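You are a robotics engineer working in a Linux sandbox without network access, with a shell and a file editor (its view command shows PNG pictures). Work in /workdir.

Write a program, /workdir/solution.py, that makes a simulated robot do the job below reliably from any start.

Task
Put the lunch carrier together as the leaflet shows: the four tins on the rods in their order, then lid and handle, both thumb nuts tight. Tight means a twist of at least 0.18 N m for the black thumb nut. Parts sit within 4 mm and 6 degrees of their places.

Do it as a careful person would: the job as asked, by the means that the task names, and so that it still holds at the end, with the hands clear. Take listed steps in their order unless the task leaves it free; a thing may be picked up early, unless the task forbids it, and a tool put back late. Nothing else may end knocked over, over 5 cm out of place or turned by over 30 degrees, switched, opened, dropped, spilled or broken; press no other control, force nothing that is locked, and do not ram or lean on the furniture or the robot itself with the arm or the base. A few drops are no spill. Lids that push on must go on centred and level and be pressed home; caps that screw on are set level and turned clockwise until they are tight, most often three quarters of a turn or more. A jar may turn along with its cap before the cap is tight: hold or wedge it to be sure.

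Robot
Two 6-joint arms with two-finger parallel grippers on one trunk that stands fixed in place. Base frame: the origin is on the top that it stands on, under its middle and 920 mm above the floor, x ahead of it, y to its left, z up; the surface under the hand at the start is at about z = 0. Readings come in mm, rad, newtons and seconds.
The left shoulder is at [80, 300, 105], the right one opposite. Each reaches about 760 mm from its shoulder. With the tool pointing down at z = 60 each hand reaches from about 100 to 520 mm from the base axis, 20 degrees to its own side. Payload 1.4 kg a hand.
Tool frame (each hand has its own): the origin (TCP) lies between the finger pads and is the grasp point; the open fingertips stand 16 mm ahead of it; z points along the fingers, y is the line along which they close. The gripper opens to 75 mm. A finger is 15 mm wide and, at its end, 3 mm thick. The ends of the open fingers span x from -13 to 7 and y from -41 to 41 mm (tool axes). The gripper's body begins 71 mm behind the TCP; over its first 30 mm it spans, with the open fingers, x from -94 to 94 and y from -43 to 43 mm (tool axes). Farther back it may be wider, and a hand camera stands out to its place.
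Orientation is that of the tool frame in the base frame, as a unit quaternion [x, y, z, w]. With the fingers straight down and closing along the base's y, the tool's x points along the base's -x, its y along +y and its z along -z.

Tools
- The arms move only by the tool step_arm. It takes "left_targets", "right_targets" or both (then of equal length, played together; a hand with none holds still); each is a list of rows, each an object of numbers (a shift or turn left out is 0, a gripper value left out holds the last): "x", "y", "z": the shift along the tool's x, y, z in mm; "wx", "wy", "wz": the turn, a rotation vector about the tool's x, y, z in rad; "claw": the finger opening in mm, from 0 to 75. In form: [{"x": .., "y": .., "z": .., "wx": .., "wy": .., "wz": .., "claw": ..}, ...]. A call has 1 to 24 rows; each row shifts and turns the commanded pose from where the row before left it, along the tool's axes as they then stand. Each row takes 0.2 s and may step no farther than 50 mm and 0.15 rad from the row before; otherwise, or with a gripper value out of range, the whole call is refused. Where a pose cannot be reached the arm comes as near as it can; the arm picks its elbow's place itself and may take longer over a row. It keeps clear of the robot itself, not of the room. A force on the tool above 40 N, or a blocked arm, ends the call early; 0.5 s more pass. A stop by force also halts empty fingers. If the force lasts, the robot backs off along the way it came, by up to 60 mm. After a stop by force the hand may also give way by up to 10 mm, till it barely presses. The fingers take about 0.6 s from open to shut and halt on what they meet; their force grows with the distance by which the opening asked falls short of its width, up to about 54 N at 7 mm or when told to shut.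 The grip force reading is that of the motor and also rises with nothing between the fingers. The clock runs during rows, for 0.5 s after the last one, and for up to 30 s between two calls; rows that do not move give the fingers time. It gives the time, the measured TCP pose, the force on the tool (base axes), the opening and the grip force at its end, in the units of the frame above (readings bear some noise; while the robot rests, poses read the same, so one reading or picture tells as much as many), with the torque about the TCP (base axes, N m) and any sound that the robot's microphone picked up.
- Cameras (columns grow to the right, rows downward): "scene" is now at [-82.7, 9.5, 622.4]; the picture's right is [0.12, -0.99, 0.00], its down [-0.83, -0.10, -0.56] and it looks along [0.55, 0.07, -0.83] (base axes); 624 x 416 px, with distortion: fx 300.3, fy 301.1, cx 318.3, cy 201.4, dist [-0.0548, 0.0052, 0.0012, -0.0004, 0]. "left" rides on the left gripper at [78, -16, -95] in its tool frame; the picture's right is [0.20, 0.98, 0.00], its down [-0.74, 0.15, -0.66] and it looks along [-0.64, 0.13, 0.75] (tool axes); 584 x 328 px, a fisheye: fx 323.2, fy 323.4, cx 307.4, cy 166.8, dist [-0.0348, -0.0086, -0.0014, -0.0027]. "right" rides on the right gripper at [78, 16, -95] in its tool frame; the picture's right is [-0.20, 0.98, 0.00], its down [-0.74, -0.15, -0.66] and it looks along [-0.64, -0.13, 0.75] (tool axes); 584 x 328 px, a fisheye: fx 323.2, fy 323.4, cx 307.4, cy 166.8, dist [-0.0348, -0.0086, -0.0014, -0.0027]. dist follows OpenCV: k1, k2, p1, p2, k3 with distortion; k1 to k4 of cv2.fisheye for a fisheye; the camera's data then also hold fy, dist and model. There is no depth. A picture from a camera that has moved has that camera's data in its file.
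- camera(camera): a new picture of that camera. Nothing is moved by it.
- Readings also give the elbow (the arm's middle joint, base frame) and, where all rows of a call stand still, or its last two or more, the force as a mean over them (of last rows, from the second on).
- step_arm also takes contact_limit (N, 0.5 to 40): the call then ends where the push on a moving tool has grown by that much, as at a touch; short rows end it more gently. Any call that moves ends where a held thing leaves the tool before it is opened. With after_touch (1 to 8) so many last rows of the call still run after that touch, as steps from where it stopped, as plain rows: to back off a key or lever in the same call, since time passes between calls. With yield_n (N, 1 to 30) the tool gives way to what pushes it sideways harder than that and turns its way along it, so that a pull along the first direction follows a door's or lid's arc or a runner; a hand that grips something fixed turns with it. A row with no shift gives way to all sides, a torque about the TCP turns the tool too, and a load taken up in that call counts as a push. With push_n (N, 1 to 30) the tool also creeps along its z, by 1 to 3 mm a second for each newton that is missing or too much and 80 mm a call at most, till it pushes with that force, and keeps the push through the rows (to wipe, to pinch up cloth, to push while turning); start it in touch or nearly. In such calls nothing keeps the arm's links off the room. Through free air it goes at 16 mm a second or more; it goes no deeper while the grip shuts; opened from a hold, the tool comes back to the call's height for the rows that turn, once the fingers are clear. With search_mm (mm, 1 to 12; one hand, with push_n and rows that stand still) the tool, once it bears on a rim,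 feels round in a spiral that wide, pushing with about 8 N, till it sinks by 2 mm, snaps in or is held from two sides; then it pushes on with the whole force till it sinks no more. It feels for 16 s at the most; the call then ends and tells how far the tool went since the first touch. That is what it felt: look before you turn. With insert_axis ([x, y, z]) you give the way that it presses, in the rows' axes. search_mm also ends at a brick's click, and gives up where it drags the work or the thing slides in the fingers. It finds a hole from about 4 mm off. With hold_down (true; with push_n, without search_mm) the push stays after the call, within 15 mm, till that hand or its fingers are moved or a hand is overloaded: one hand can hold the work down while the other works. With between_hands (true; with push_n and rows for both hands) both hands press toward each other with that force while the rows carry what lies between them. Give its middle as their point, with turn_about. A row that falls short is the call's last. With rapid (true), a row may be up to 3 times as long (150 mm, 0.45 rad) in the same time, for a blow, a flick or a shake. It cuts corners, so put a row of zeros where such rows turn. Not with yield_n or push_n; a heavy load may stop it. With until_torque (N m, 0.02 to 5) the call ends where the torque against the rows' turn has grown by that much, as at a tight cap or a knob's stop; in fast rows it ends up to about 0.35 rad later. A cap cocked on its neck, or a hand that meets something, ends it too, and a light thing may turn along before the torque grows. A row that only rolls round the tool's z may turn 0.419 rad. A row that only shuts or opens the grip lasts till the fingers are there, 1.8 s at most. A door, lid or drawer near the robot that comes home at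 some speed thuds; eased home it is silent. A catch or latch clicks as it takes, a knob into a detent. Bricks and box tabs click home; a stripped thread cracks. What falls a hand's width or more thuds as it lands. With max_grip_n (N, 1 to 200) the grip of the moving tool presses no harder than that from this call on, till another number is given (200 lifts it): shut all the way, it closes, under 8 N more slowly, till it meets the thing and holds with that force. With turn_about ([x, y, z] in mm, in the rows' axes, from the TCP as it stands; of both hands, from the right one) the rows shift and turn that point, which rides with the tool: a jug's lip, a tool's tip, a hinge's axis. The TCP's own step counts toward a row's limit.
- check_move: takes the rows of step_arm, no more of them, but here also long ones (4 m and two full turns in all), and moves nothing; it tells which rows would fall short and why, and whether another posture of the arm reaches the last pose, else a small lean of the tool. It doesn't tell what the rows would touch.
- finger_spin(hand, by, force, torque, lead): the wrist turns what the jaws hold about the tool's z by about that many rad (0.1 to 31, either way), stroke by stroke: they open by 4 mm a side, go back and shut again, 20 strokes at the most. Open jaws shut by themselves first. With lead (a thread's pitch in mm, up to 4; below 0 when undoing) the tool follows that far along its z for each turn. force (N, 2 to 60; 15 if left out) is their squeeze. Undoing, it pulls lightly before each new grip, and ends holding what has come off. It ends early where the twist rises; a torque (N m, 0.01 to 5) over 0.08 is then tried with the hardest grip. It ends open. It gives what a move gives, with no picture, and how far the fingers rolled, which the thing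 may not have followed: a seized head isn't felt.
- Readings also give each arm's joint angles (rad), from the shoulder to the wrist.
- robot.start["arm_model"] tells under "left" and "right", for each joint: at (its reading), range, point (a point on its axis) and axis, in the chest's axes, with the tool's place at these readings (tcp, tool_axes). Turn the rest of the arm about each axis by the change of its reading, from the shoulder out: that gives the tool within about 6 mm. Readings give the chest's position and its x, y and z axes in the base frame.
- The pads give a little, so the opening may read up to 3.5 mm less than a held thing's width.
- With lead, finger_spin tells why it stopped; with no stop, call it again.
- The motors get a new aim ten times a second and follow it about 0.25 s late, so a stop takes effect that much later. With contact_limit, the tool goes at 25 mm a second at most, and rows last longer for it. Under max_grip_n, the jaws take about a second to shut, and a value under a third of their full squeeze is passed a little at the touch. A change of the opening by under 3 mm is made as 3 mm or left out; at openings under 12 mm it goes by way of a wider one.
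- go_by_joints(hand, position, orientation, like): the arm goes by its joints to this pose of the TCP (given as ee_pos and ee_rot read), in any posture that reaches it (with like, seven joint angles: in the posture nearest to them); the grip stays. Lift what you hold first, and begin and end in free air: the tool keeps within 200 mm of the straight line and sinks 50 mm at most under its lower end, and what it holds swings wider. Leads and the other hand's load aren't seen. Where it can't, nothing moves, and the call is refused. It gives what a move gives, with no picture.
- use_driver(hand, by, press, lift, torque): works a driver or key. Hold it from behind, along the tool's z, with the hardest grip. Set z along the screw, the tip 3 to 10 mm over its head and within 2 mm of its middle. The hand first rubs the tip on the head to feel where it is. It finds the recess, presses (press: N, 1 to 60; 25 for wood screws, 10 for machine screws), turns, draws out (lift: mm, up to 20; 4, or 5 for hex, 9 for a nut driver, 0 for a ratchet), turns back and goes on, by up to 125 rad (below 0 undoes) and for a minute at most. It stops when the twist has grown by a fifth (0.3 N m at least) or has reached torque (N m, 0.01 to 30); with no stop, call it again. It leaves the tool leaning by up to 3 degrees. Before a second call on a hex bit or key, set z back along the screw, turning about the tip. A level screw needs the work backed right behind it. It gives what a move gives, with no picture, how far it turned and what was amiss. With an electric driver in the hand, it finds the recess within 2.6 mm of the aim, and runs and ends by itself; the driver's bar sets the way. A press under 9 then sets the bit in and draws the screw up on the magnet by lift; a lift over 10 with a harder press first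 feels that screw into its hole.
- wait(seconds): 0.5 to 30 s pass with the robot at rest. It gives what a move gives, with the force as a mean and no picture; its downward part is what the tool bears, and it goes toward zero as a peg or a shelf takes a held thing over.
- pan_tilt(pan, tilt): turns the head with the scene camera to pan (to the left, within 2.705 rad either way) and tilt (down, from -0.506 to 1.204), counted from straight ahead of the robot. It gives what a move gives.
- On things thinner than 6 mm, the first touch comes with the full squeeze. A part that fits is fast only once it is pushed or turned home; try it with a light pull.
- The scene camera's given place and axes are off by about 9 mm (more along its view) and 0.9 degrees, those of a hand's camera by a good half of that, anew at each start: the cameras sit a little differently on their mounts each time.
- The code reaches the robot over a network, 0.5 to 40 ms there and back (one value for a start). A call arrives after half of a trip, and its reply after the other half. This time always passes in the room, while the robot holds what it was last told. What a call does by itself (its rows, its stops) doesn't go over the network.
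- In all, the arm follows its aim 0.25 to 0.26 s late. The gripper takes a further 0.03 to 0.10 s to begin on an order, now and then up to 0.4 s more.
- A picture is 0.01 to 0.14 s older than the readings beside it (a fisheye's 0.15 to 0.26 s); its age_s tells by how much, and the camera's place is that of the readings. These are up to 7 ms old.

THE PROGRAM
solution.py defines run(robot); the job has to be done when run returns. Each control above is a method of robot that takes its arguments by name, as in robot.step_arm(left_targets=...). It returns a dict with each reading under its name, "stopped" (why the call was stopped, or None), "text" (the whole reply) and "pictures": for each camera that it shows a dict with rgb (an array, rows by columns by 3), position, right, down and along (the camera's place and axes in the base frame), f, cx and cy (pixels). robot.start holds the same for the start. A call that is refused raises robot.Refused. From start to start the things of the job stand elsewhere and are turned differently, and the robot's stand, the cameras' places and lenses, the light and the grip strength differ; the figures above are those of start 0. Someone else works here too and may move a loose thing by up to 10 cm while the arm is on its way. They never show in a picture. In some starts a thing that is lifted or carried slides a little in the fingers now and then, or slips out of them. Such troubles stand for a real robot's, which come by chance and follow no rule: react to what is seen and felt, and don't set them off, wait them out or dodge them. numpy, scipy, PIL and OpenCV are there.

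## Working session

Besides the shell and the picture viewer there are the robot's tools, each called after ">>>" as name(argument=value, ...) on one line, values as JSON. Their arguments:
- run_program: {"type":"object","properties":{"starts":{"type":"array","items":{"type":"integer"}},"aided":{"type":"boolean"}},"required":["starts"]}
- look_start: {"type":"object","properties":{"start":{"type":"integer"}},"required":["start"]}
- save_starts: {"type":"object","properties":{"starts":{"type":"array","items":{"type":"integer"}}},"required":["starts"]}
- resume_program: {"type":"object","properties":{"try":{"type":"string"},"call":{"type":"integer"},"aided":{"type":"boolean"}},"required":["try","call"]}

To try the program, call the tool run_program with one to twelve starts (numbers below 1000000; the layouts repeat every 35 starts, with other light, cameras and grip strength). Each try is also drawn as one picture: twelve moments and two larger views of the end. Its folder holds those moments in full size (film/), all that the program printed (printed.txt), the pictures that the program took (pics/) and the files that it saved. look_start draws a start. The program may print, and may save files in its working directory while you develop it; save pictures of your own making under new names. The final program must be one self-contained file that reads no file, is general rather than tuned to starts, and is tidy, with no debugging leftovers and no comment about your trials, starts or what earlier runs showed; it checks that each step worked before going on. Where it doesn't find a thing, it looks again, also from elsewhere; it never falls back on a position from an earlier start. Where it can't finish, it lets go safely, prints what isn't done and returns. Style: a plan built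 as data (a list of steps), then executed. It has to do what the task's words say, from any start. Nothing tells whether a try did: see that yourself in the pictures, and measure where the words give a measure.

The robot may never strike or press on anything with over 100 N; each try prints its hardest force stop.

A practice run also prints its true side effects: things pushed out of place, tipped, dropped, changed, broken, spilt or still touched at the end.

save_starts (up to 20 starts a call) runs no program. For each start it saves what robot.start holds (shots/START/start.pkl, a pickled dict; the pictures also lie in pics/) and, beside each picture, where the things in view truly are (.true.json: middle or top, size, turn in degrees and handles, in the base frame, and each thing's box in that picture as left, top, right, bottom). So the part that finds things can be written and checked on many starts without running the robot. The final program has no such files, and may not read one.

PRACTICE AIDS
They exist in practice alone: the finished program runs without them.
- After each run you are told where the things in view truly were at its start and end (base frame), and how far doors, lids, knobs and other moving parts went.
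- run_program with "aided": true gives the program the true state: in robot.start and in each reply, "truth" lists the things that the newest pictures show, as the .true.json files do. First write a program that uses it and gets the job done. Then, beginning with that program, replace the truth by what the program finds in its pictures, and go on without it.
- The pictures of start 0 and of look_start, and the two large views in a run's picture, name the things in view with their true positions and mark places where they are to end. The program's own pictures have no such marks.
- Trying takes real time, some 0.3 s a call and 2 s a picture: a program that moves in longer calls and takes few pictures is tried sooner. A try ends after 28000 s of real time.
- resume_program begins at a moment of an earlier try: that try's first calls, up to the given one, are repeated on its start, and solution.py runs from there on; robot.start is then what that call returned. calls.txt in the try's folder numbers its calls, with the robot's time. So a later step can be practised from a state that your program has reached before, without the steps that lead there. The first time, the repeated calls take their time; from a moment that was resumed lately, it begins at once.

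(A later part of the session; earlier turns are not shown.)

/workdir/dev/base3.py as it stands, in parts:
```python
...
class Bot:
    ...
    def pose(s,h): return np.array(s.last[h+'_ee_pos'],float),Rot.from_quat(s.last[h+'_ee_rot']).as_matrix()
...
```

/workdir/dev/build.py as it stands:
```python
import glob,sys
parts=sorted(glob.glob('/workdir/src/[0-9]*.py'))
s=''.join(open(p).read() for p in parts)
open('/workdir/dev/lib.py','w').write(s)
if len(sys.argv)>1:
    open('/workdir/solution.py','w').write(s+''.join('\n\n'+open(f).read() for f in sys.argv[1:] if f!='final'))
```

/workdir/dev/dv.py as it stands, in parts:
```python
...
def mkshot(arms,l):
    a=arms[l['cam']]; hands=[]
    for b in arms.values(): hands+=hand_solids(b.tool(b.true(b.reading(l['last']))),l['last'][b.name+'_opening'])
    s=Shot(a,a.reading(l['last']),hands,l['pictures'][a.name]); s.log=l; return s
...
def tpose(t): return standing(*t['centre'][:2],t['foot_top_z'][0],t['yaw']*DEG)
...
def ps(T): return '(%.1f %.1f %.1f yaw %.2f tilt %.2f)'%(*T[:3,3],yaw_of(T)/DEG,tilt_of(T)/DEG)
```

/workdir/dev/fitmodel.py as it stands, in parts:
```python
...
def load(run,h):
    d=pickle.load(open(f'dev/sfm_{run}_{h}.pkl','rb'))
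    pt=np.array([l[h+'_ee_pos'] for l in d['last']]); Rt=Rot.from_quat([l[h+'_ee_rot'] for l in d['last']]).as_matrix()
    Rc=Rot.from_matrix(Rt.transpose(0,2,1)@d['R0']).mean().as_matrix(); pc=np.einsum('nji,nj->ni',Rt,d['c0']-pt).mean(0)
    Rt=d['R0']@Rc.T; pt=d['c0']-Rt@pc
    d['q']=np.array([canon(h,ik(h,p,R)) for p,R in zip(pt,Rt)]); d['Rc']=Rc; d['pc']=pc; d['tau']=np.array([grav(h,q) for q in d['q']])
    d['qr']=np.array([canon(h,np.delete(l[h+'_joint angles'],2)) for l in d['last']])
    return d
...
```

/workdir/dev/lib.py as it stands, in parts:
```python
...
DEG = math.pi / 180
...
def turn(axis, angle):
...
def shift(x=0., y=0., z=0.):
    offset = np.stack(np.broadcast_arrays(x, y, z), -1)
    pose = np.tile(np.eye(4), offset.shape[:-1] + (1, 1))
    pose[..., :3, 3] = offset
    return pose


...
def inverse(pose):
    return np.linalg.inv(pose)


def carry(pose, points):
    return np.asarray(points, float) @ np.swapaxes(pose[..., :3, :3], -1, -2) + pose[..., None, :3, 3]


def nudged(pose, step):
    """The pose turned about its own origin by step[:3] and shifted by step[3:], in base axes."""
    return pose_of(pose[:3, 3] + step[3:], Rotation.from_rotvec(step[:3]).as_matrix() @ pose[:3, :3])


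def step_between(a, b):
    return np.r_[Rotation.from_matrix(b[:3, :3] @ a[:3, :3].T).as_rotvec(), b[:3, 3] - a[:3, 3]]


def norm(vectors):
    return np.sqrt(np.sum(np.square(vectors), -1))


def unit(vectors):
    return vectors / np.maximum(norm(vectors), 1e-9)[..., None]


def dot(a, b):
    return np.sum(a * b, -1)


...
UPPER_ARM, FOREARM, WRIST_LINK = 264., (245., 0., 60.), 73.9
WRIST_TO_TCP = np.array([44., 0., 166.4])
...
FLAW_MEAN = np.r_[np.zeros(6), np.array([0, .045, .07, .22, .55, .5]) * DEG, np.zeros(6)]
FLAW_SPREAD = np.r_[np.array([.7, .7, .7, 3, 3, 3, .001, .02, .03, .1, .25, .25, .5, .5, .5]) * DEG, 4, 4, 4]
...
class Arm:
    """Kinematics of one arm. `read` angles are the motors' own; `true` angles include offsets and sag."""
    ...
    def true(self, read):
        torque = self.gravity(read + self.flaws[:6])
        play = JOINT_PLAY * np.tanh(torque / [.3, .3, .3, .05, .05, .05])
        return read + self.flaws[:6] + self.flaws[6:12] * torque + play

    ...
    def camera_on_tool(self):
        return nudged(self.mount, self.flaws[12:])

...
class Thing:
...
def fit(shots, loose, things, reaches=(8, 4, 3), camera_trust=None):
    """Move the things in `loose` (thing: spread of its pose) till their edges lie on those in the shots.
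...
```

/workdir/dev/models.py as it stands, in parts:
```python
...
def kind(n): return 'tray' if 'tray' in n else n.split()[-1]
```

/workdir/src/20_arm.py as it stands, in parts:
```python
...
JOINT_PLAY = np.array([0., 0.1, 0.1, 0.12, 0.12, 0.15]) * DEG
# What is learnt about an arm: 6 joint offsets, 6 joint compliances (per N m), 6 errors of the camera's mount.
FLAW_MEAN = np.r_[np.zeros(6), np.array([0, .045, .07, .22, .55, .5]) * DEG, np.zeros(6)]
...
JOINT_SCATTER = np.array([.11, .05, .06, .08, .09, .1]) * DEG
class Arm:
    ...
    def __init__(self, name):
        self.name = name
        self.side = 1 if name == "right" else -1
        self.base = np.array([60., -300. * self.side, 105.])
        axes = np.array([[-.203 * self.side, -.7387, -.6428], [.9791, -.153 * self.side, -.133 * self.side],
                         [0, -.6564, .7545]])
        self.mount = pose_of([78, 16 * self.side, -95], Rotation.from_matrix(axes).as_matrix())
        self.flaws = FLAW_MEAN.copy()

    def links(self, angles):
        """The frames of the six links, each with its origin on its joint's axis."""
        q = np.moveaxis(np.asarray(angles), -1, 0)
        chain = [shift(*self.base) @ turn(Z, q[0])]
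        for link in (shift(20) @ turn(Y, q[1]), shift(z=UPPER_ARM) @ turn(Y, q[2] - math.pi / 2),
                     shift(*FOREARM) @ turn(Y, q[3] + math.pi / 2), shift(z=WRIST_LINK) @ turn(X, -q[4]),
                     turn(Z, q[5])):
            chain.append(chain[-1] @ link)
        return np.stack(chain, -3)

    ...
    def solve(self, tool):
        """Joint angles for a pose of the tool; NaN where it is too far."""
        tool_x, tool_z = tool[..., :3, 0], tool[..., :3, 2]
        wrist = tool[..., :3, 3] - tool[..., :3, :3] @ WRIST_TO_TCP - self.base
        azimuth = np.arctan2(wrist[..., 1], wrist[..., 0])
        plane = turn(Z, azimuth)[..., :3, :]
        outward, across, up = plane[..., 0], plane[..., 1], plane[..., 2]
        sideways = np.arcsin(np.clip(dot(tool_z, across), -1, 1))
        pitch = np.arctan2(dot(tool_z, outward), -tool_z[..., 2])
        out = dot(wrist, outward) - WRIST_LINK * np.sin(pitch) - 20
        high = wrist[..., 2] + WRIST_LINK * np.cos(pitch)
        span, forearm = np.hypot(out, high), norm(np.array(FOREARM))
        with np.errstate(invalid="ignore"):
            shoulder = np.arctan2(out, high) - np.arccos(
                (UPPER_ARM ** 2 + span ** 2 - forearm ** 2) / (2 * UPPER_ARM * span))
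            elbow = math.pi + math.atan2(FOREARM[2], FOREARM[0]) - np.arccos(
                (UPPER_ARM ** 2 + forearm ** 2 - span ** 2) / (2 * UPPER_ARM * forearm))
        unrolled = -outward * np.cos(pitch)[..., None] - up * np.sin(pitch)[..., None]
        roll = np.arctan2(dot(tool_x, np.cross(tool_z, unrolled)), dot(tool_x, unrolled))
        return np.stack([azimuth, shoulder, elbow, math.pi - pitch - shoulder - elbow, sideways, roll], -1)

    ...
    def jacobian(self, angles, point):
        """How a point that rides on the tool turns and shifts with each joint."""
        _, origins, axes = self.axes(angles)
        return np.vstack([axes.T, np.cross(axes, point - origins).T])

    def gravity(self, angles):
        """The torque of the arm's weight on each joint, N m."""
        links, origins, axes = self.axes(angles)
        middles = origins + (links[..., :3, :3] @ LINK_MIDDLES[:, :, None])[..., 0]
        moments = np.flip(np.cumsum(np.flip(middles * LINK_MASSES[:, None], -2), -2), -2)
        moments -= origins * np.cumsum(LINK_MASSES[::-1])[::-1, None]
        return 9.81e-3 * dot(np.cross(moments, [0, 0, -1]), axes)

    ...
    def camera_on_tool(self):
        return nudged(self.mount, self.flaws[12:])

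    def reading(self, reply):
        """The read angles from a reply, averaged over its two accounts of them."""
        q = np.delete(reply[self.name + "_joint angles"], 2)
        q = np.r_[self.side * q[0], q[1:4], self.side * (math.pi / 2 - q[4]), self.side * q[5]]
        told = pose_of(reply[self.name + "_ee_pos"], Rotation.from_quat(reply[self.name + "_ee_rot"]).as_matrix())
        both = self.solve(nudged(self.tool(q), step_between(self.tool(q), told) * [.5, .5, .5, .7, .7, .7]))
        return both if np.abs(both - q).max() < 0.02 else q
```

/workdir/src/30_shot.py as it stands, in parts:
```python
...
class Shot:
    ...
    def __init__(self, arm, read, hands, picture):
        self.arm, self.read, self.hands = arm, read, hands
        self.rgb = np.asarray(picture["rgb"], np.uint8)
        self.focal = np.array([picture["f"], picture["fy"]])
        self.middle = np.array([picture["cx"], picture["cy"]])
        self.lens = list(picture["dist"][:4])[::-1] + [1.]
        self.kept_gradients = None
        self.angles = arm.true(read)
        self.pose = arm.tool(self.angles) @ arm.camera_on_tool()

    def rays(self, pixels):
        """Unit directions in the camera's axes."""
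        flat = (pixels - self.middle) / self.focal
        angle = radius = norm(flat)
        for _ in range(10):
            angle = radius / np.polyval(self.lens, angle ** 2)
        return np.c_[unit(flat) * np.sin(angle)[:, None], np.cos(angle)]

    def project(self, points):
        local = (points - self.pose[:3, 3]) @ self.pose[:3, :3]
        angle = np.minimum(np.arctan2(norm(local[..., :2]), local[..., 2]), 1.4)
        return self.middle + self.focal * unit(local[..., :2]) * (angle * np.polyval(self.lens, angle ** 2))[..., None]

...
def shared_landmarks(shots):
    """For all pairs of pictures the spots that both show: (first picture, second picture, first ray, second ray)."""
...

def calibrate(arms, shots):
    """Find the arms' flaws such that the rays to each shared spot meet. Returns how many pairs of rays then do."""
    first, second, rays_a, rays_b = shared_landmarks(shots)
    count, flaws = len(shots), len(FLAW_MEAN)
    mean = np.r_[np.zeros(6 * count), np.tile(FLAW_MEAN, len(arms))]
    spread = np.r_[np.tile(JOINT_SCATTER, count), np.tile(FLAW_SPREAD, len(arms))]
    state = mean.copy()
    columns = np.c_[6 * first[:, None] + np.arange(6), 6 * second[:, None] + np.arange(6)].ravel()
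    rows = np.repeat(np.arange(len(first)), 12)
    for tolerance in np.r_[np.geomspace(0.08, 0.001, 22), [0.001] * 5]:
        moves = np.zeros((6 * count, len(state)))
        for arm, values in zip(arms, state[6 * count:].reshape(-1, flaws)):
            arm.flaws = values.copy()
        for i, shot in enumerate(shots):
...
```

```bash
cd /workdir; cat > dev/t5.py <<'E'
from dv import *
from scipy.optimize import least_squares
D=pickle.load(open('dev/truecams.pkl','rb'))
def cams(a,read,x,e):
    a.flaws=x; q=a.true(read)+e[:6]*(read-read.mean(0)); q=q.T
    B=nudged(shift(*a.base),e[6:12])
    T=B@turn(Z,q[0])@shift(20+e[12])@turn(Y,q[1])@shift(z=UPPER_ARM+e[13])@turn(Y,q[2]-math.pi/2)@shift(245+e[14],e[16],60)@turn(Y,q[3]+math.pi/2)@shift(z=WRIST_LINK+e[15])@turn(X,-q[4])@turn(Z,q[5])@shift(*WRIST_TO_TCP)
    return T@a.camera_on_tool()
for (run,h),(read,P) in D.items():
    a=Arm(h); print(run,h)
    for name,on in (('base',[]),('mount',[6,7,9,10,11]),('len',[12,13,14,15,16]),('gain',range(6)),('mount+gain',[0,1,2,3,4,5,6,7,9,10,11])):
        on=list(on); sp=np.r_[[.01]*6,[.01]*3,[3]*8][on]
        def res(x):
            e=np.zeros(17); e[on]=x[18:]; C=cams(a,read,x[:18],e)
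            return np.c_[Rotation.from_matrix(P[:,:3,:3]@C[:,:3,:3].transpose(0,2,1)).as_rotvec()/DEG,P[:,:3,3]-C[:,:3,3]]
        f=lambda x:np.r_[(res(x)/[.08,.08,.1,.5,.5,.5]).ravel(),(x[:18]-FLAW_MEAN)/FLAW_SPREAD/2,x[18:]/sp]
        s=least_squares(f,np.r_[FLAW_MEAN,np.zeros(len(on))],x_scale='jac',loss='soft_l1'); r=res(s.x)
        print(f'  {name:10s}',np.sqrt((r**2).mean(0)),'cost %.0f'%s.cost,s.x[:11]/DEG,s.x[15:18],'|',s.x[18:]*np.r_[[100]*6,[1/DEG]*3,[1]*8][on])
E
python3 dev/t5.py
```

```text
005_start3 left
  base       [0.47 0.23 0.14 2.52 5.16 1.55] cost 719 [ 1.06 -1.63  3.16 -2.99 -3.3   5.09  0.    0.06 -0.23  0.45 -0.53] [-4.39  3.19 -5.31] | []
  mount      [0.12 0.06 0.13 0.66 0.77 0.55] cost 122 [ 0.93  0.54 -0.39 -2.3  -3.58  4.85  0.    0.04  0.09  0.27  0.64] [-4.77  4.29  2.37] | [ 0.5  -1.05 -9.    0.52  2.45]
  len        [0.48 0.2  0.14 1.64 5.32 1.15] cost 640 [ 1.09 -0.41 -0.08 -2.09 -3.31  5.1   0.    0.02  0.01  0.33 -0.65] [-4.97  3.83 -7.51] | [-5.6   0.74 -2.3   8.28 -1.4 ]
  gain       [0.45 0.24 0.3  2.16 4.32 1.56] cost 678 [ 0.95 -1.61  2.76 -2.92 -3.32  5.05  0.    0.05 -0.17  0.39  0.52] [-4.4   3.21 -4.86] | [ 0.95 -0.08 -0.2  -0.    1.22 -0.06]
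  mount+gain [0.12 0.06 0.14 0.54 0.69 0.53] cost 114 [ 0.94  0.57 -0.27 -2.4  -3.58  4.86  0.    0.05  0.06  0.46  0.47] [-4.62  4.37  2.46] | [ 0.05  0.42  0.56  0.47 -0.12  0.03  0.52 -1.06 -9.07  0.5   2.56]
005_start3 right
  base       [0.14 0.13 0.14 0.92 1.48 0.87] cost 219 [ 0.19 -0.15 -0.01 -0.69 -1.17  1.28 -0.    0.05  0.03  0.27 -0.06] [-0.5   3.97  3.53] | []
  mount      [0.05 0.07 0.13 0.77 0.88 0.56] cost 111 [ 0.35  0.41 -0.58 -0.49 -1.42  1.29  0.    0.03  0.06  0.29  0.58] [-0.87  4.15  6.24] | [ 0.18 -0.41 -2.28  0.15  1.01]
  len        [0.14 0.13 0.14 0.78 1.47 0.85] cost 207 [ 0.28  0.11 -0.4  -0.72 -1.18  1.35  0.    0.03  0.07  0.27 -0.08] [-0.47  3.9   3.07] | [-1.67  2.3  -0.25  2.8  -0.63]
  gain       [0.15 0.13 0.16 0.75 1.08 0.86] cost 194 [ 0.18 -0.16 -0.31 -0.72 -1.21  1.28  0.    0.04  0.07  0.43  0.67] [-0.56  3.95  4.11] | [0.53 0.48 0.41 0.7  0.78 0.05]
  mount+gain [0.06 0.07 0.13 0.6  0.75 0.49] cost 96 [ 0.31  0.41 -0.22 -0.86 -1.44  1.26 -0.    0.03  0.03  0.52  0.7 ] [-0.71  4.06  6.69] | [ 0.14  0.72  0.76  0.64  0.14  0.06  0.22 -0.4  -2.36  0.66  2.36]
005_start5 left
  base       [0.13 0.34 0.14 4.17 8.51 4.19] cost 1112 [ 0.98 -3.68  7.24 -5.9  -2.54 -1.2  -0.    0.1  -0.61  0.72  0.38] [  2.38  -2.29 -11.53] | []
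  mount      [0.12 0.08 0.14 0.91 0.85 0.66] cost 141 [ 0.79 -0.23 -0.74 -4.57 -3.01 -1.73 -0.    0.04  0.07  0.29  0.53] [ 0.72 -2.14  0.92] | [  0.66  -0.22 -20.5    3.71   2.02]
  len        [0.16 0.28 0.14 3.1  8.96 1.58] cost 884 [ 0.86 -0.75  0.65 -4.36 -2.52 -1.37  0.    0.05 -0.19  0.5   0.28] [  1.61  -2.43 -11.06] | [-17.01  -0.46  -0.27   9.     0.61]
  gain       [0.12 0.36 0.24 4.08 7.67 3.84] cost 1079 [ 0.96 -3.45  9.39 -5.89 -2.54 -1.23  0.    0.05 -0.99  0.6   0.52] [  2.05  -2.38 -11.49] | [ 0.82  0.11 -0.74 -1.28  0.3  -0.14]
  mount+gain [0.13 0.07 0.14 0.82 0.76 0.66] cost 133 [ 0.8  -0.25 -0.65 -4.67 -3.   -1.73  0.    0.04  0.06  0.43  0.18] [ 0.9  -2.1   0.98] | [  0.18   0.27   0.37   0.4   -0.25  -0.05   0.66  -0.21 -20.31   3.7    2.2 ]
005_start5 right
  base       [0.43 0.2  0.16 0.89 0.93 1.28] cost 338 [ 0.83 -0.02  0.02 -0.16 -1.95 -2.15 -0.    0.05  0.02  0.28 -1.12] [6.86 3.01 0.9 ] | []
  mount      [0.07 0.06 0.13 0.75 0.74 0.53] cost 107 [ 0.97  0.7  -0.44  0.39 -2.36 -2.21  0.    0.04  0.05  0.29  0.53] [6.8  3.14 1.87] | [ 0.26 -1.13  1.34  0.63 -1.76]
  len        [0.42 0.2  0.16 0.82 0.82 1.21] cost 320 [ 0.93 -0.12 -0.38 -0.06 -1.97 -2.04 -0.    0.05  0.09  0.37 -1.32] [ 6.86  3.1  -0.05] | [ 1.45  1.4  -1.63  3.23 -0.72]
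  gain       [0.42 0.19 0.16 0.72 0.72 1.28] cost 312 [ 0.84 -0.08 -0.4  -0.26 -2.04 -2.13 -0.    0.06  0.07  0.53  0.46] [6.87 3.13 1.32] | [ 0.38  0.09  0.39  0.95  1.55 -0.07]
  mount+gain [0.07 0.05 0.13 0.73 0.71 0.54] cost 103 [ 0.96  0.71 -0.31  0.21 -2.37 -2.22  0.    0.04  0.04  0.41  0.65] [6.84 3.06 1.95] | [-0.03  0.31  0.35  0.35  0.08  0.02  0.27 -1.13  1.26  0.79 -1.24]
005_start42 left
  base       [0.31 0.17 0.14 0.87 1.1  0.76] cost 250 [ 0.2  -0.11 -0.52 -0.14 -0.55 -1.34 -0.    0.01  0.1   0.1  -0.2 ] [ 2.04 -3.81 -4.62] | []
  mount      [0.07 0.06 0.13 0.54 0.87 0.6 ] cost 105 [ 0.03  0.44 -1.01  0.05 -0.41 -1.42 -0.    0.05  0.18  0.16  0.44] [ 1.73 -3.79 -3.14] | [ 0.29 -0.92  0.15  0.64 -0.09]
  len        [0.31 0.17 0.14 0.84 1.07 0.52] cost 237 [ 0.13 -0.64 -0.19  0.06 -0.53 -1.41 -0.    0.03  0.07  0.19 -0.21] [ 2.27 -4.03 -4.86] | [0.83 0.45 1.34 1.51 0.51]
  gain       [0.3  0.18 0.16 0.8  1.   0.61] cost 241 [ 0.23 -0.2  -0.24 -0.16 -0.65 -1.3   0.    0.04  0.03  0.16  0.56] [ 2.11 -3.91 -4.57] | [ 0.21 -0.03  0.58  0.28  0.81 -0.  ]
  mount+gain [0.08 0.07 0.13 0.56 0.8  0.55] cost 99 [ 0.06  0.42 -0.76 -0.01 -0.41 -1.4   0.    0.06  0.11  0.29  0.44] [ 1.81 -3.85 -3.13] | [-0.1   0.1   0.46  0.32 -0.01 -0.01  0.28 -0.92  0.02  0.5  -0.05]
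005_start42 right
  base       [0.12 0.11 0.13 2.54 3.39 1.68] cost 452 [ 0.28  1.54 -3.91  3.9  -0.75  1.57 -0.   -0.02  0.22  0.14  0.27] [-4.29 -0.89 11.37] | []
  mount      [0.08 0.06 0.11 0.62 0.75 0.64] cost 104 [ 0.13  0.34 -0.79  2.86 -0.69  1.53  0.    0.03  0.03  0.23  0.51] [-1.84 -0.59  2.39] | [-0.11 -0.14 10.67 -0.83 -2.59]
  len        [0.1  0.07 0.11 1.37 3.89 0.87] cost 342 [ 0.07  0.32 -0.3   2.21 -0.71  1.43 -0.    0.02  0.05  0.26  0.32] [-3.03 -0.72 12.38] | [ 8.04  1.26  0.18 -7.94  2.17]
  gain       [0.13 0.13 0.2  2.2  2.88 1.73] cost 427 [ 0.35  1.65 -3.04  3.72 -0.78  1.62 -0.   -0.02  0.08  0.13  0.46] [-3.85 -1.31 10.26] | [-0.55  0.34  0.44 -0.42  0.01  0.03]
  mount+gain [0.08 0.06 0.11 0.58 0.72 0.65] cost 101 [ 0.12  0.35 -0.6   2.63 -0.69  1.52  0.    0.03  0.03  0.36  0.45] [-1.77 -0.71  2.44] | [-0.    0.3   0.36  0.34 -0.05  0.02 -0.1  -0.14 10.59 -0.61 -1.86]
```

```bash
cd /workdir; python3 - <<'E'
p='/workdir/src/20_arm.py'; s=open(p).read()
a=s.index("# What is learnt"); b=s.index("JOINT_SCATTER")
s=s[:a]+'''# An arm's flaws, six of each: joint offsets, joint compliances (per N m), errors of the camera's and the arm's mount.
FLAW_MEAN = np.r_[np.zeros(6), np.array([0, .045, .07, .25, .55, .5]) * DEG, np.zeros(12)]
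FLAW_SPREAD = np.r_[np.array([.7, .7, .7, 3, 3, 3, .001, .02, .03, .1, .2, .25, .5, .5, .5]) * DEG, 4, 4, 4,
                    np.array([.7, .7, .001]) * DEG, 10, 4, 3]
'''+s[b:]
s=s.replace("self.base = np.array([60., -300. * self.side, 105.])","self.base = shift(60, -300 * self.side, 105)")
s=s.replace("chain = [shift(*self.base) @ turn(Z, q[0])]","chain = [self.shoulder() @ turn(Z, q[0])]")
s=s.replace('''    def links(self, angles):''','''    def shoulder(self):
        return nudged(self.base, self.flaws[18:])

    def links(self, angles):''')
s=s.replace('''        tool_x, tool_z = tool[..., :3, 0], tool[..., :3, 2]
        wrist = tool[..., :3, 3] - tool[..., :3, :3] @ WRIST_TO_TCP - self.base''','''        tool = inverse(self.shoulder()) @ tool
        tool_x, tool_z = tool[..., :3, 0], tool[..., :3, 2]
        wrist = tool[..., :3, 3] - tool[..., :3, :3] @ WRIST_TO_TCP''')
s=s.replace("nudged(self.mount, self.flaws[12:])","nudged(self.mount, self.flaws[12:18])")
s=s.replace('''        both = self.solve(nudged(self.tool(q), step_between(self.tool(q), told) * [.5, .5, .5, .7, .7, .7]))''','''        told = self.shoulder() @ inverse(self.base) @ told
        both = self.solve(nudged(self.tool(q), step_between(self.tool(q), told) * [.5, .5, .5, .7, .7, .7]))''')
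open(p,'w').write(s)
p='/workdir/src/30_shot.py'; s=open(p).read()
a=s.index("def calibrate(")
s=s[:a]+'''def ray_misses(a, b, eye_a, eye_b):
    """By what angle two rays miss each other, and how that changes as the two cameras turn and shift."""
    way = unit(eye_b - eye_a)
    size = np.hypot(norm(np.cross(way, a)), norm(np.cross(way, b))) + 0.05
    miss = dot(np.cross(a, b), way)
    by_shift = (np.cross(a, b) - miss[:, None] * way) / norm(eye_b - eye_a)[:, None]
    slopes = np.c_[np.cross(a, np.cross(b, way)), -by_shift, np.cross(b, np.cross(way, a)), by_shift]
    return miss / size, slopes / size[:, None]


def ray_heights(a, b, eye_a, eye_b):
    """How high over the table two rays meet (NaN where that is vague), and how that changes with the cameras."""
    runs = [ray / np.minimum(ray[:, 2:], -0.05) for ray in (a, b)]
    feet = [eye - eye[:, 2:] * run for eye, run in zip((eye_a, eye_b), runs)]
    apart = runs[1] - runs[0]
    measure = apart / np.maximum(dot(apart, apart), 0.01)[:, None]
    slopes = []
    for sign, eye, run, foot in zip((1, -1), (eye_a, eye_b), runs, feet):
        by_shift = sign * (measure - dot(measure, run)[:, None] * [0, 0, 1])
        slopes += [np.cross(foot - eye, by_shift), by_shift]
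    clear = (norm(apart) > 0.3) & (np.maximum(a[:, 2], b[:, 2]) < -0.35)
    return np.where(clear, dot(feet[0] - feet[1], measure), np.nan), np.hstack(slopes)


def calibrate(arms, shots):
    """Find the arms' flaws such that the rays to each shared spot meet, and those to the table's grain at z = 0.

    Returns how many pairs of rays then meet, and how many of them on the table."""
    first, second, rays_a, rays_b = shared_landmarks(shots)
    count, flaws = len(shots), len(FLAW_MEAN)
    mean = np.r_[np.zeros(6 * count), np.tile(FLAW_MEAN, len(arms))]
    spread = np.r_[np.tile(JOINT_SCATTER, count), np.tile(FLAW_SPREAD, len(arms))]
    state = mean.copy()
    columns = np.tile(np.c_[6 * first[:, None] + np.arange(6), 6 * second[:, None] + np.arange(6)].ravel(), 2)
    rows = np.repeat(np.arange(2 * len(first)), 12)
    for tolerance, flatness in zip(np.r_[np.geomspace(0.08, 0.001, 20), [0.001] * 14],
                                   np.r_[[1e4] * 18, np.geomspace(15, 1.2, 12), [1.2] * 4]):
        moves = np.zeros((6 * count, len(state)))
        for arm, values in zip(arms, state[6 * count:].reshape(-1, flaws)):
            arm.flaws = values.copy()
        for i, shot in enumerate(shots):
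            arm, own = shot.arm, slice(6 * i, 6 * i + 6)
            shot.angles = arm.true(shot.read) + state[own]
            tool = arm.tool(shot.angles)
            shot.pose = tool @ arm.camera_on_tool()
            joints, at = arm.jacobian(shot.angles, shot.pose[:3, 3]), 6 * count + flaws * arms.index(arm)
            by_shoulder = np.eye(6)
            by_shoulder[3:, :3] = np.cross(np.eye(3), (shot.pose - arm.shoulder())[:3, 3]).T
            moves[own, own] = joints
            moves[own, at:at + flaws] = np.c_[joints, joints * arm.gravity(shot.angles),
                                              np.kron(np.eye(2), tool[:3, :3]), by_shoulder]
        poses = np.array([shot.pose for shot in shots])
        pairs = [(poses[i, :3, :3] @ rays[:, :, None])[..., 0] for i, rays in ((first, rays_a), (second, rays_b))]
        pairs += [poses[first, :3, 3], poses[second, :3, 3]]
        (miss, miss_slopes), (height, height_slopes) = ray_misses(*pairs), ray_heights(*pairs)
        meet = (dot(pairs[0] - pairs[1], unit(pairs[3] - pairs[2])) > -3 * tolerance) / (1 + (miss / tolerance) ** 2)
        flat = np.nan_to_num(meet / (1 + (height / flatness) ** 2))
        weight = np.r_[meet / (2 * tolerance), flat / (2 * flatness)]
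        slopes = (np.vstack([miss_slopes, height_slopes]) * weight[:, None]).ravel()
        slopes = scipy.sparse.csr_matrix((slopes, (rows, columns)), (len(weight), 6 * count))
        errors = np.r_[miss, np.nan_to_num(height)] * weight
        normal = moves.T @ (slopes.T @ slopes).toarray() @ moves + np.diag(spread ** -2.)
        state -= np.linalg.solve(normal, moves.T @ (slopes.T @ errors) + (state - mean) / spread ** 2)
    return int(np.sum(meet > 0.2)), int(np.sum(flat > 0.15))
'''
open(p,'w').write(s)
E
cat > dev/t2.py <<'E'
from dv import *
import models
def align(A,B):
    a,b=A-A.mean(0),B-B.mean(0); t=math.atan2((a[:,0]*b[:,1]-a[:,1]*b[:,0]).sum(),(a*b).sum()); G=turn(Z,t); G[:2,3]=B.mean(0)-G[:2,:2]@A.mean(0); return G
for run in ('005_start3','005_start5','005_start42'):
    L=pickle.load(open(f'runs/{run}/log.pkl','rb'))
    for sub in (slice(0,None,2),slice(0,None,4),slice(1,None,4)):
        arms={'left':Arm('left'),'right':Arm('right')}; E=[]
        for a in arms: E+=[l for l in L if l['cam']==a and l['tag']=='cal'][sub]
        shots=[mkshot(arms,l) for l in E]
        t=time.time(); n=calibrate(list(arms.values()),shots); print(run,len(shots),n,'%.1fs'%(time.time()-t))
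        for a in arms.values(): print('  ',a.flaws[:15]/DEG,a.flaws[15:18],a.flaws[18:20]/DEG,a.flaws[21:])
        if sub.step==2: pickle.dump([a.flaws for a in arms.values()],open(f'dev/flaws_{run}.pkl','wb'))
        shots=[mkshot(arms,l) for l in L if l['tag']=='cal'][3::4]
        T={}
        for l in L:
            for t in l.get('truth',[]):
                if models.kind(t['name']) in ('tin','frame','lid'): T[t['name']]=t
        things=[Thing(t['name'],getattr(models,models.kind(t['name']))(),tpose(t)) for t in T.values()]
        fit(shots,{t:np.r_[1e-5,1e-5,.03,8,8,3] for t in things},things,reaches=(16,12,8,4,3))
        P=np.array([t.pose[:3,3] for t in things]); Q=np.array([tpose(t)[:3,3] for t in T.values()]); G=align(P[:,:2],Q[:,:2])
        print('   gauge',ps(G),'err',(carry(G,P)-Q).T.round(1).tolist(),np.array([t.support[0] for t in things]))
E
python3 dev/build.py; python3 dev/t2.py
```

```text
005_start3 46 (16729, 137) 9.3s
   [ 0.29  0.18 -0.14 -2.19 -3.52  4.77  0.    0.05  0.07  0.26  0.46  0.49 -0.13  0.12  0.01] [-5.42  4.43  1.65] [0.11 0.36] [ 0.21  0.06 -0.  ]
   [-0.28  0.1  -0.35 -0.45 -1.44  1.24  0.    0.04  0.06  0.27  0.55  0.51  0.04 -0.14 -0.1 ] [-1.6   3.93  5.92] [0.06 0.61] [-0.21 -0.06 -0.68]
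   gauge (-3.6 -1.2 0.0 yaw 0.66 tilt 0.00) err [[0.2, 0.8, -0.1, -1.3, 0.1, 0.3], [-0.8, 0.8, -0.7, 1.8, 0.7, -1.9], [-9.2, -13.0, -7.0, -8.9, -10.8, -7.9]] [0.66 0.72 0.68 0.61 0.68 0.66]
005_start3 24 (3529, 37) 3.0s
   [ 0.32  0.16 -0.06 -2.17 -3.58  4.73  0.    0.04  0.07  0.22  0.52  0.49 -0.14  0.11  0.02] [-5.09  4.17  1.53] [0.13 0.14] [ 0.13 -0.23 -0.49]
   [-0.32 -0.07 -0.2  -0.63 -1.46  1.13  0.    0.05  0.07  0.28  0.49  0.51  0.02 -0.1  -0.11] [-1.37  4.01  5.76] [0.08 0.45] [-0.13  0.23 -0.22]
   gauge (-3.4 -0.6 0.0 yaw 0.65 tilt 0.00) err [[0.2, 0.8, -0.2, -1.4, 0.2, 0.3], [-0.8, 0.7, -0.6, 1.7, 0.6, -1.6], [-8.0, -11.7, -6.2, -8.3, -9.9, -6.2]] [0.67 0.73 0.7  0.61 0.7  0.67]
005_start3 22 (3110, 28) 2.6s
   [ 0.31  0.14 -0.26 -2.07 -3.61  4.81  0.    0.04  0.07  0.28  0.5   0.49 -0.06  0.06  0.01] [-5.64  4.56  1.37] [ 0.08 -0.47] [0.41 0.36 0.22]
   [-0.29  0.08 -0.28 -0.49 -1.45  1.34 -0.    0.03  0.06  0.27  0.43  0.5   0.04 -0.19 -0.1 ] [-1.44  4.01  5.62] [-0.11 -0.36] [-0.41 -0.36  1.02]
   gauge (-4.4 -1.4 0.0 yaw 0.74 tilt 0.00) err [[0.5, 1.2, -0.4, -1.5, -0.2, 0.5], [-0.6, 1.5, -1.3, 1.9, 0.7, -2.3], [-1.1, -5.4, -0.0, -3.8, -3.9, 1.8]] [0.7  0.75 0.7  0.63 0.71 0.67]
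005_start5 46 (19371, 118) 8.3s
   [-0.19 -0.38 -0.29 -4.79 -2.97 -1.78  0.    0.04  0.06  0.27  0.46  0.49 -0.04 -0.19  0.02] [-0.07 -2.03 -0.29] [0.2  1.15] [-5.5   1.3   0.92]
   [-0.08  0.53 -0.51  0.54 -2.35 -2.25 -0.    0.04  0.06  0.28  0.53  0.49  0.12  0.02 -0.13] [6.46 2.81 1.5 ] [-0.08  0.13] [ 5.5  -1.3  -1.01]
   gauge (-6.1 5.1 0.0 yaw 0.54 tilt 0.00) err [[3.0, 3.7, -0.8, -3.9, -1.7, -0.3], [-0.1, 1.1, 0.7, -0.7, 0.4, -1.4], [-7.2, -11.4, -5.1, -4.2, -7.2, -5.9]] [0.64 0.64 0.62 0.39 0.41 0.65]
005_start5 24 (4501, 27) 2.8s
   [-0.18 -0.41 -0.16 -4.97 -2.95 -1.86  0.    0.04  0.07  0.28  0.51  0.49  0.   -0.22  0.04] [-0.56 -2.81 -0.92] [0.2  0.71] [-5.81  1.49 -0.23]
   [-0.11  0.38 -0.27  0.36 -2.31 -2.32 -0.    0.04  0.06  0.26  0.58  0.49  0.12  0.03 -0.13] [6.43 2.9  1.14] [-0.12 -0.26] [ 5.81 -1.49 -0.75]
   gauge (-7.3 4.5 0.0 yaw 0.65 tilt 0.00) err [[2.3, 2.8, -1.2, -6.0, 2.8, -0.7], [-0.9, 1.7, 0.2, -1.2, 1.4, -1.4], [-5.5, -9.7, -3.4, -3.7, -8.1, -2.7]] [0.66 0.61 0.65 0.36 0.67 0.67]
005_start5 22 (3268, 39) 3.0s
   [-0.14 -0.75 -0.25 -4.64 -3.11 -1.72 -0.    0.05  0.07  0.27  0.59  0.49 -0.06 -0.13  0.03] [-0.53 -2.25  1.28] [0.22 0.96] [-6.01  0.44 -0.09]
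   [-0.17  0.19 -0.12  0.38 -2.31 -2.32 -0.    0.05  0.07  0.24  0.44  0.5   0.13 -0.06 -0.12] [6.98 2.46 1.25] [-0.13  0.04] [ 6.01 -0.44 -1.21]
   gauge (-5.4 5.7 0.0 yaw 0.59 tilt 0.00) err [[3.1, 5.8, -0.6, -4.4, -3.5, -0.3], [-0.5, 1.3, 1.3, -1.3, -0.2, -0.6], [-7.0, -12.6, -5.0, -4.6, -5.8, -5.0]] [0.65 0.71 0.63 0.37 0.36 0.66]
005_start42 46 (14729, 200) 10.9s
   [-0.1   0.33 -0.35  0.07 -0.44 -1.45 -0.    0.04  0.07  0.22  0.46  0.5  -0.85 -0.29  0.08] [ 1.57 -3.79 -3.27] [ 0.19 -0.67] [-3.75  1.15  1.12]
   [-0.09  0.09 -0.47  2.58 -0.68  1.42 -0.    0.04  0.06  0.3   0.59  0.5  -0.44 -0.65  0.06] [-2.44 -1.01  2.53] [ 0.07 -0.33] [ 3.75 -1.15 -2.67]
   gauge (5.9 -0.8 0.0 yaw 0.20 tilt 0.00) err [[0.9, 0.9, 0.0, -1.5, -0.1, -0.1], [-1.3, 1.2, -0.8, 1.7, 0.5, -1.4], [-0.2, -1.2, -1.4, 0.8, -0.2, 1.5]] [0.64 0.71 0.68 0.69 0.67 0.46]
005_start42 24 (3453, 65) 3.8s
   [-0.06  0.15 -0.36  0.13 -0.61 -1.45 -0.    0.05  0.06  0.25  0.56  0.51 -0.86 -0.24  0.08] [ 1.47 -3.73 -3.32] [ 0.07 -0.57] [-3.35  1.84  1.  ]
   [-0.11 -0.08 -0.46  2.65 -0.68  1.32 -0.    0.04  0.06  0.27  0.5   0.49 -0.44 -0.68  0.06] [-2.14 -0.97  1.3 ] [-0.05 -0.23] [ 3.35 -1.84 -0.88]
   gauge (6.1 -1.0 0.0 yaw 0.25 tilt 0.00) err [[1.3, 0.9, -0.0, -1.6, -0.1, -0.5], [-1.2, 1.5, -1.8, 1.8, 0.8, -1.1], [0.4, -1.7, 0.2, 0.2, -0.3, 3.6]] [0.65 0.71 0.7  0.71 0.66 0.46]
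005_start42 22 (3028, 35) 3.0s
   [-0.15  0.26 -0.27 -0.05 -0.34 -1.61  0.    0.06  0.07  0.24  0.45  0.49 -0.87 -0.19  0.09] [ 0.75 -4.09 -2.74] [ 0.13 -0.83] [-4.87  0.91  1.99]
   [-0.1  -0.07 -0.32  2.5  -0.66  1.36 -0.    0.04  0.07  0.26  0.49  0.5  -0.43 -0.68  0.06] [-1.76 -1.03  2.4 ] [ 0.04 -0.28] [ 4.87 -0.91 -0.37]
   gauge (5.6 -0.0 0.0 yaw 0.11 tilt 0.00) err [[0.9, 0.8, 0.1, -1.5, -0.1, -0.1], [-1.4, 1.1, -0.6, 1.8, 0.3, -1.1], [0.9, -0.5, -0.4, 1.0, 0.6, 2.7]] [0.64 0.71 0.69 0.68 0.67 0.47]
```

```bash
cd /workdir; python3 - <<'E'
p='/workdir/src/30_shot.py'; s=open(p).read()
a=s.index("def ray_misses(")
s=s[:a]+'''class Calibration:
    """Finds the arms' flaws from pictures: the rays to each spot that two of them share have to meet."""

    def __init__(self, arms, shots):
        self.arms, self.shots = arms, shots
        self.mean = np.r_[np.zeros(6 * len(shots)), np.tile(FLAW_MEAN, len(arms))]
        self.spread = np.r_[np.tile(JOINT_SCATTER, len(shots)), np.tile(FLAW_SPREAD, len(arms))]
        self.state = self.mean.copy()
        self.moves = self.pose_cameras()
        self.pairs = shared_landmarks(shots)
        for tolerance in np.r_[np.geomspace(0.08, 0.001, 22), [0.001] * 5]:
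            self.covariance, self.meeting = self.improve(tolerance)

    def pose_cameras(self):
        """Set the flaws and the cameras' poses from the state; returns how the poses change with it."""
        count, flaws = len(self.shots), len(FLAW_MEAN)
        moves = np.zeros((6 * count, len(self.state)))
        for arm, values in zip(self.arms, self.state[6 * count:].reshape(-1, flaws)):
            arm.flaws = values.copy()
        for i, shot in enumerate(self.shots):
            arm, own, at = shot.arm, slice(6 * i, 6 * i + 6), 6 * count + flaws * self.arms.index(shot.arm)
            angles = arm.true(shot.read) + self.state[own]
            tool = arm.tool(angles)
            shot.pose = tool @ arm.camera_on_tool()
            joints, by_shoulder = arm.jacobian(angles, shot.pose[:3, 3]), np.eye(6)
            by_shoulder[3:, :3] = np.cross(np.eye(3), (shot.pose - arm.shoulder())[:3, 3]).T
            moves[own, own] = joints
            moves[own, at:at + flaws] = np.c_[joints, joints * arm.gravity(angles), np.kron(np.eye(2), tool[:3, :3]),
                                              by_shoulder]
        return moves

    def improve(self, tolerance):
        first, second, rays_a, rays_b = self.pairs
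        poses = np.array([shot.pose for shot in self.shots])
        a = (poses[first, :3, :3] @ rays_a[:, :, None])[..., 0]
        b = (poses[second, :3, :3] @ rays_b[:, :, None])[..., 0]
        between = poses[second, :3, 3] - poses[first, :3, 3]
        way = unit(between)
        size = np.hypot(norm(np.cross(way, a)), norm(np.cross(way, b))) + 0.05
        miss = dot(np.cross(a, b), way)
        meet = (dot(a - b, way) > -3 * tolerance) / (1 + (miss / size / tolerance) ** 2)
        weight = meet / size / (2 * tolerance)
        by_shift = (np.cross(a, b) - miss[:, None] * way) / norm(between)[:, None]
        slopes = np.c_[np.cross(a, np.cross(b, way)), -by_shift, np.cross(b, np.cross(way, a)), by_shift]
        columns = np.c_[6 * first[:, None] + np.arange(6), 6 * second[:, None] + np.arange(6)].ravel()
        slopes = scipy.sparse.csr_matrix(((slopes * weight[:, None]).ravel(), (np.arange(len(columns)) // 12, columns)),
                                         (len(first), len(self.moves)))
        covariance = np.linalg.inv(self.moves.T @ (slopes.T @ slopes).toarray() @ self.moves + np.diag(self.spread ** -2))
        self.state -= covariance @ (self.moves.T @ (slopes.T @ (miss * weight))
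                                    + (self.state - self.mean) / self.spread ** 2)
        self.moves = self.pose_cameras()
        return covariance, int(np.sum(meet > 0.2))

    def anchor(self, loose, things):
        """Settle what rays alone leave open (scale, height, the level) by things of known size on the table."""
        before = [shot.pose for shot in self.shots]
        trust = np.linalg.inv(self.moves @ self.covariance @ self.moves.T)
        fit(self.shots, loose, things, (16, 11, 7, 4, 3), trust)
        steps = np.concatenate([step_between(pose, shot.pose) for pose, shot in zip(before, self.shots)])
        self.state += self.covariance @ self.moves.T @ trust @ steps
        self.moves = self.pose_cameras()
'''
s=s.replace("        self.angles = arm.true(read)\n        self.pose = arm.tool(self.angles) @","        self.pose = arm.tool(arm.true(read)) @")
open(p,'w').write(s)
E
cat > dev/t6.py <<'E'
# are the given intrinsics exact?
from dv import *
from scipy.optimize import least_squares
for run in ('005_start3','005_start5','005_start42'):
    L=pickle.load(open(f'runs/{run}/log.pkl','rb'))
    for h in ('left','right'):
        arms={'left':Arm('left'),'right':Arm('right')}
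        shots=[mkshot(arms,l) for l in L if l['cam']==h and l['tag']=='cal'][::2]
        C=Calibration([arms[h]],shots); I,J,A,B=C.pairs; s0=shots[0]; P0=[s.pose for s in shots]
        s0.pose=np.eye(4); ua,ub=s0.project(A),s0.project(B); f0,m0,k0=s0.focal.copy(),s0.middle.copy(),list(s0.lens)
        def res(x):
            s0.focal=f0*(1+x[0]/100); s0.middle=m0+x[1:3]; s0.lens=list(np.array(k0)+[0,0,0,x[3]/100,0]); P=np.array([nudged(p,d) for p,d in zip(P0,x[4:].reshape(-1,6)*[.001,.001,.001,1,1,1])])
            a=(P[I,:3,:3]@s0.rays(ua)[:,:,None])[...,0]; b=(P[J,:3,:3]@s0.rays(ub)[:,:,None])[...,0]; w=unit(P[J,:3,3]-P[I,:3,3])
            return np.r_[dot(np.cross(a,b),w)/(np.hypot(norm(np.cross(w,a)),norm(np.cross(w,b)))+.05)/.0007,x[4:]/10]
        x0=np.zeros(4+6*len(shots)); r0=res(x0); Jm=np.array([(res(x0+.01*e)-r0)/.01 for e in np.eye(len(x0))]).T; x=x0
        for _ in range(20): w=1/(1+(r0+Jm@x)**2); x=-np.linalg.solve((Jm.T*w)@Jm,Jm.T@(w*r0))
        print(run,h,f0,m0,'df% dcx dcy dk1%',x[:4],np.sqrt(np.diag(np.linalg.inv((Jm.T*w)@Jm)))[:4],np.median(np.abs(r0)),np.median(np.abs(r0+Jm@x)))
E
python3 dev/build.py; python3 dev/t6.py
```

```text
005_start3 left [323.2 323.4] [307.4 166.8] df% dcx dcy dk1% [ 0.34  0.89  0.55 -0.1 ] [0.06 0.2  0.19 0.03] 1.8726745459901586 1.7371475894427397
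005_start3 right [323.2 323.4] [307.4 166.8] df% dcx dcy dk1% [ 0.7   0.46  0.85 -0.14] [0.05 0.15 0.17 0.02] 1.16780007556316 1.1238546216438285
005_start5 left [323.2 323.4] [307.4 166.8] df% dcx dcy dk1% [ 0.66  1.28  0.3  -0.15] [0.06 0.2  0.19 0.03] 1.5832643982534067 1.4897138382239352
005_start5 right [323.2 323.4] [307.4 166.8] df% dcx dcy dk1% [ 0.59  0.2   0.62 -0.14] [0.05 0.16 0.17 0.02] 1.1507690737488252 1.1176132726625032
005_start42 left [323.2 323.4] [307.4 166.8] df% dcx dcy dk1% [ 0.75  0.69  0.   -0.22] [0.06 0.2  0.2  0.02] 2.675665778598721 2.5528232878630135
005_start42 right [323.2 323.4] [307.4 166.8] df% dcx dcy dk1% [ 0.4  -0.05  0.47 -0.08] [0.06 0.17 0.18 0.02] 1.4128449428605339 1.3590042443034478
```

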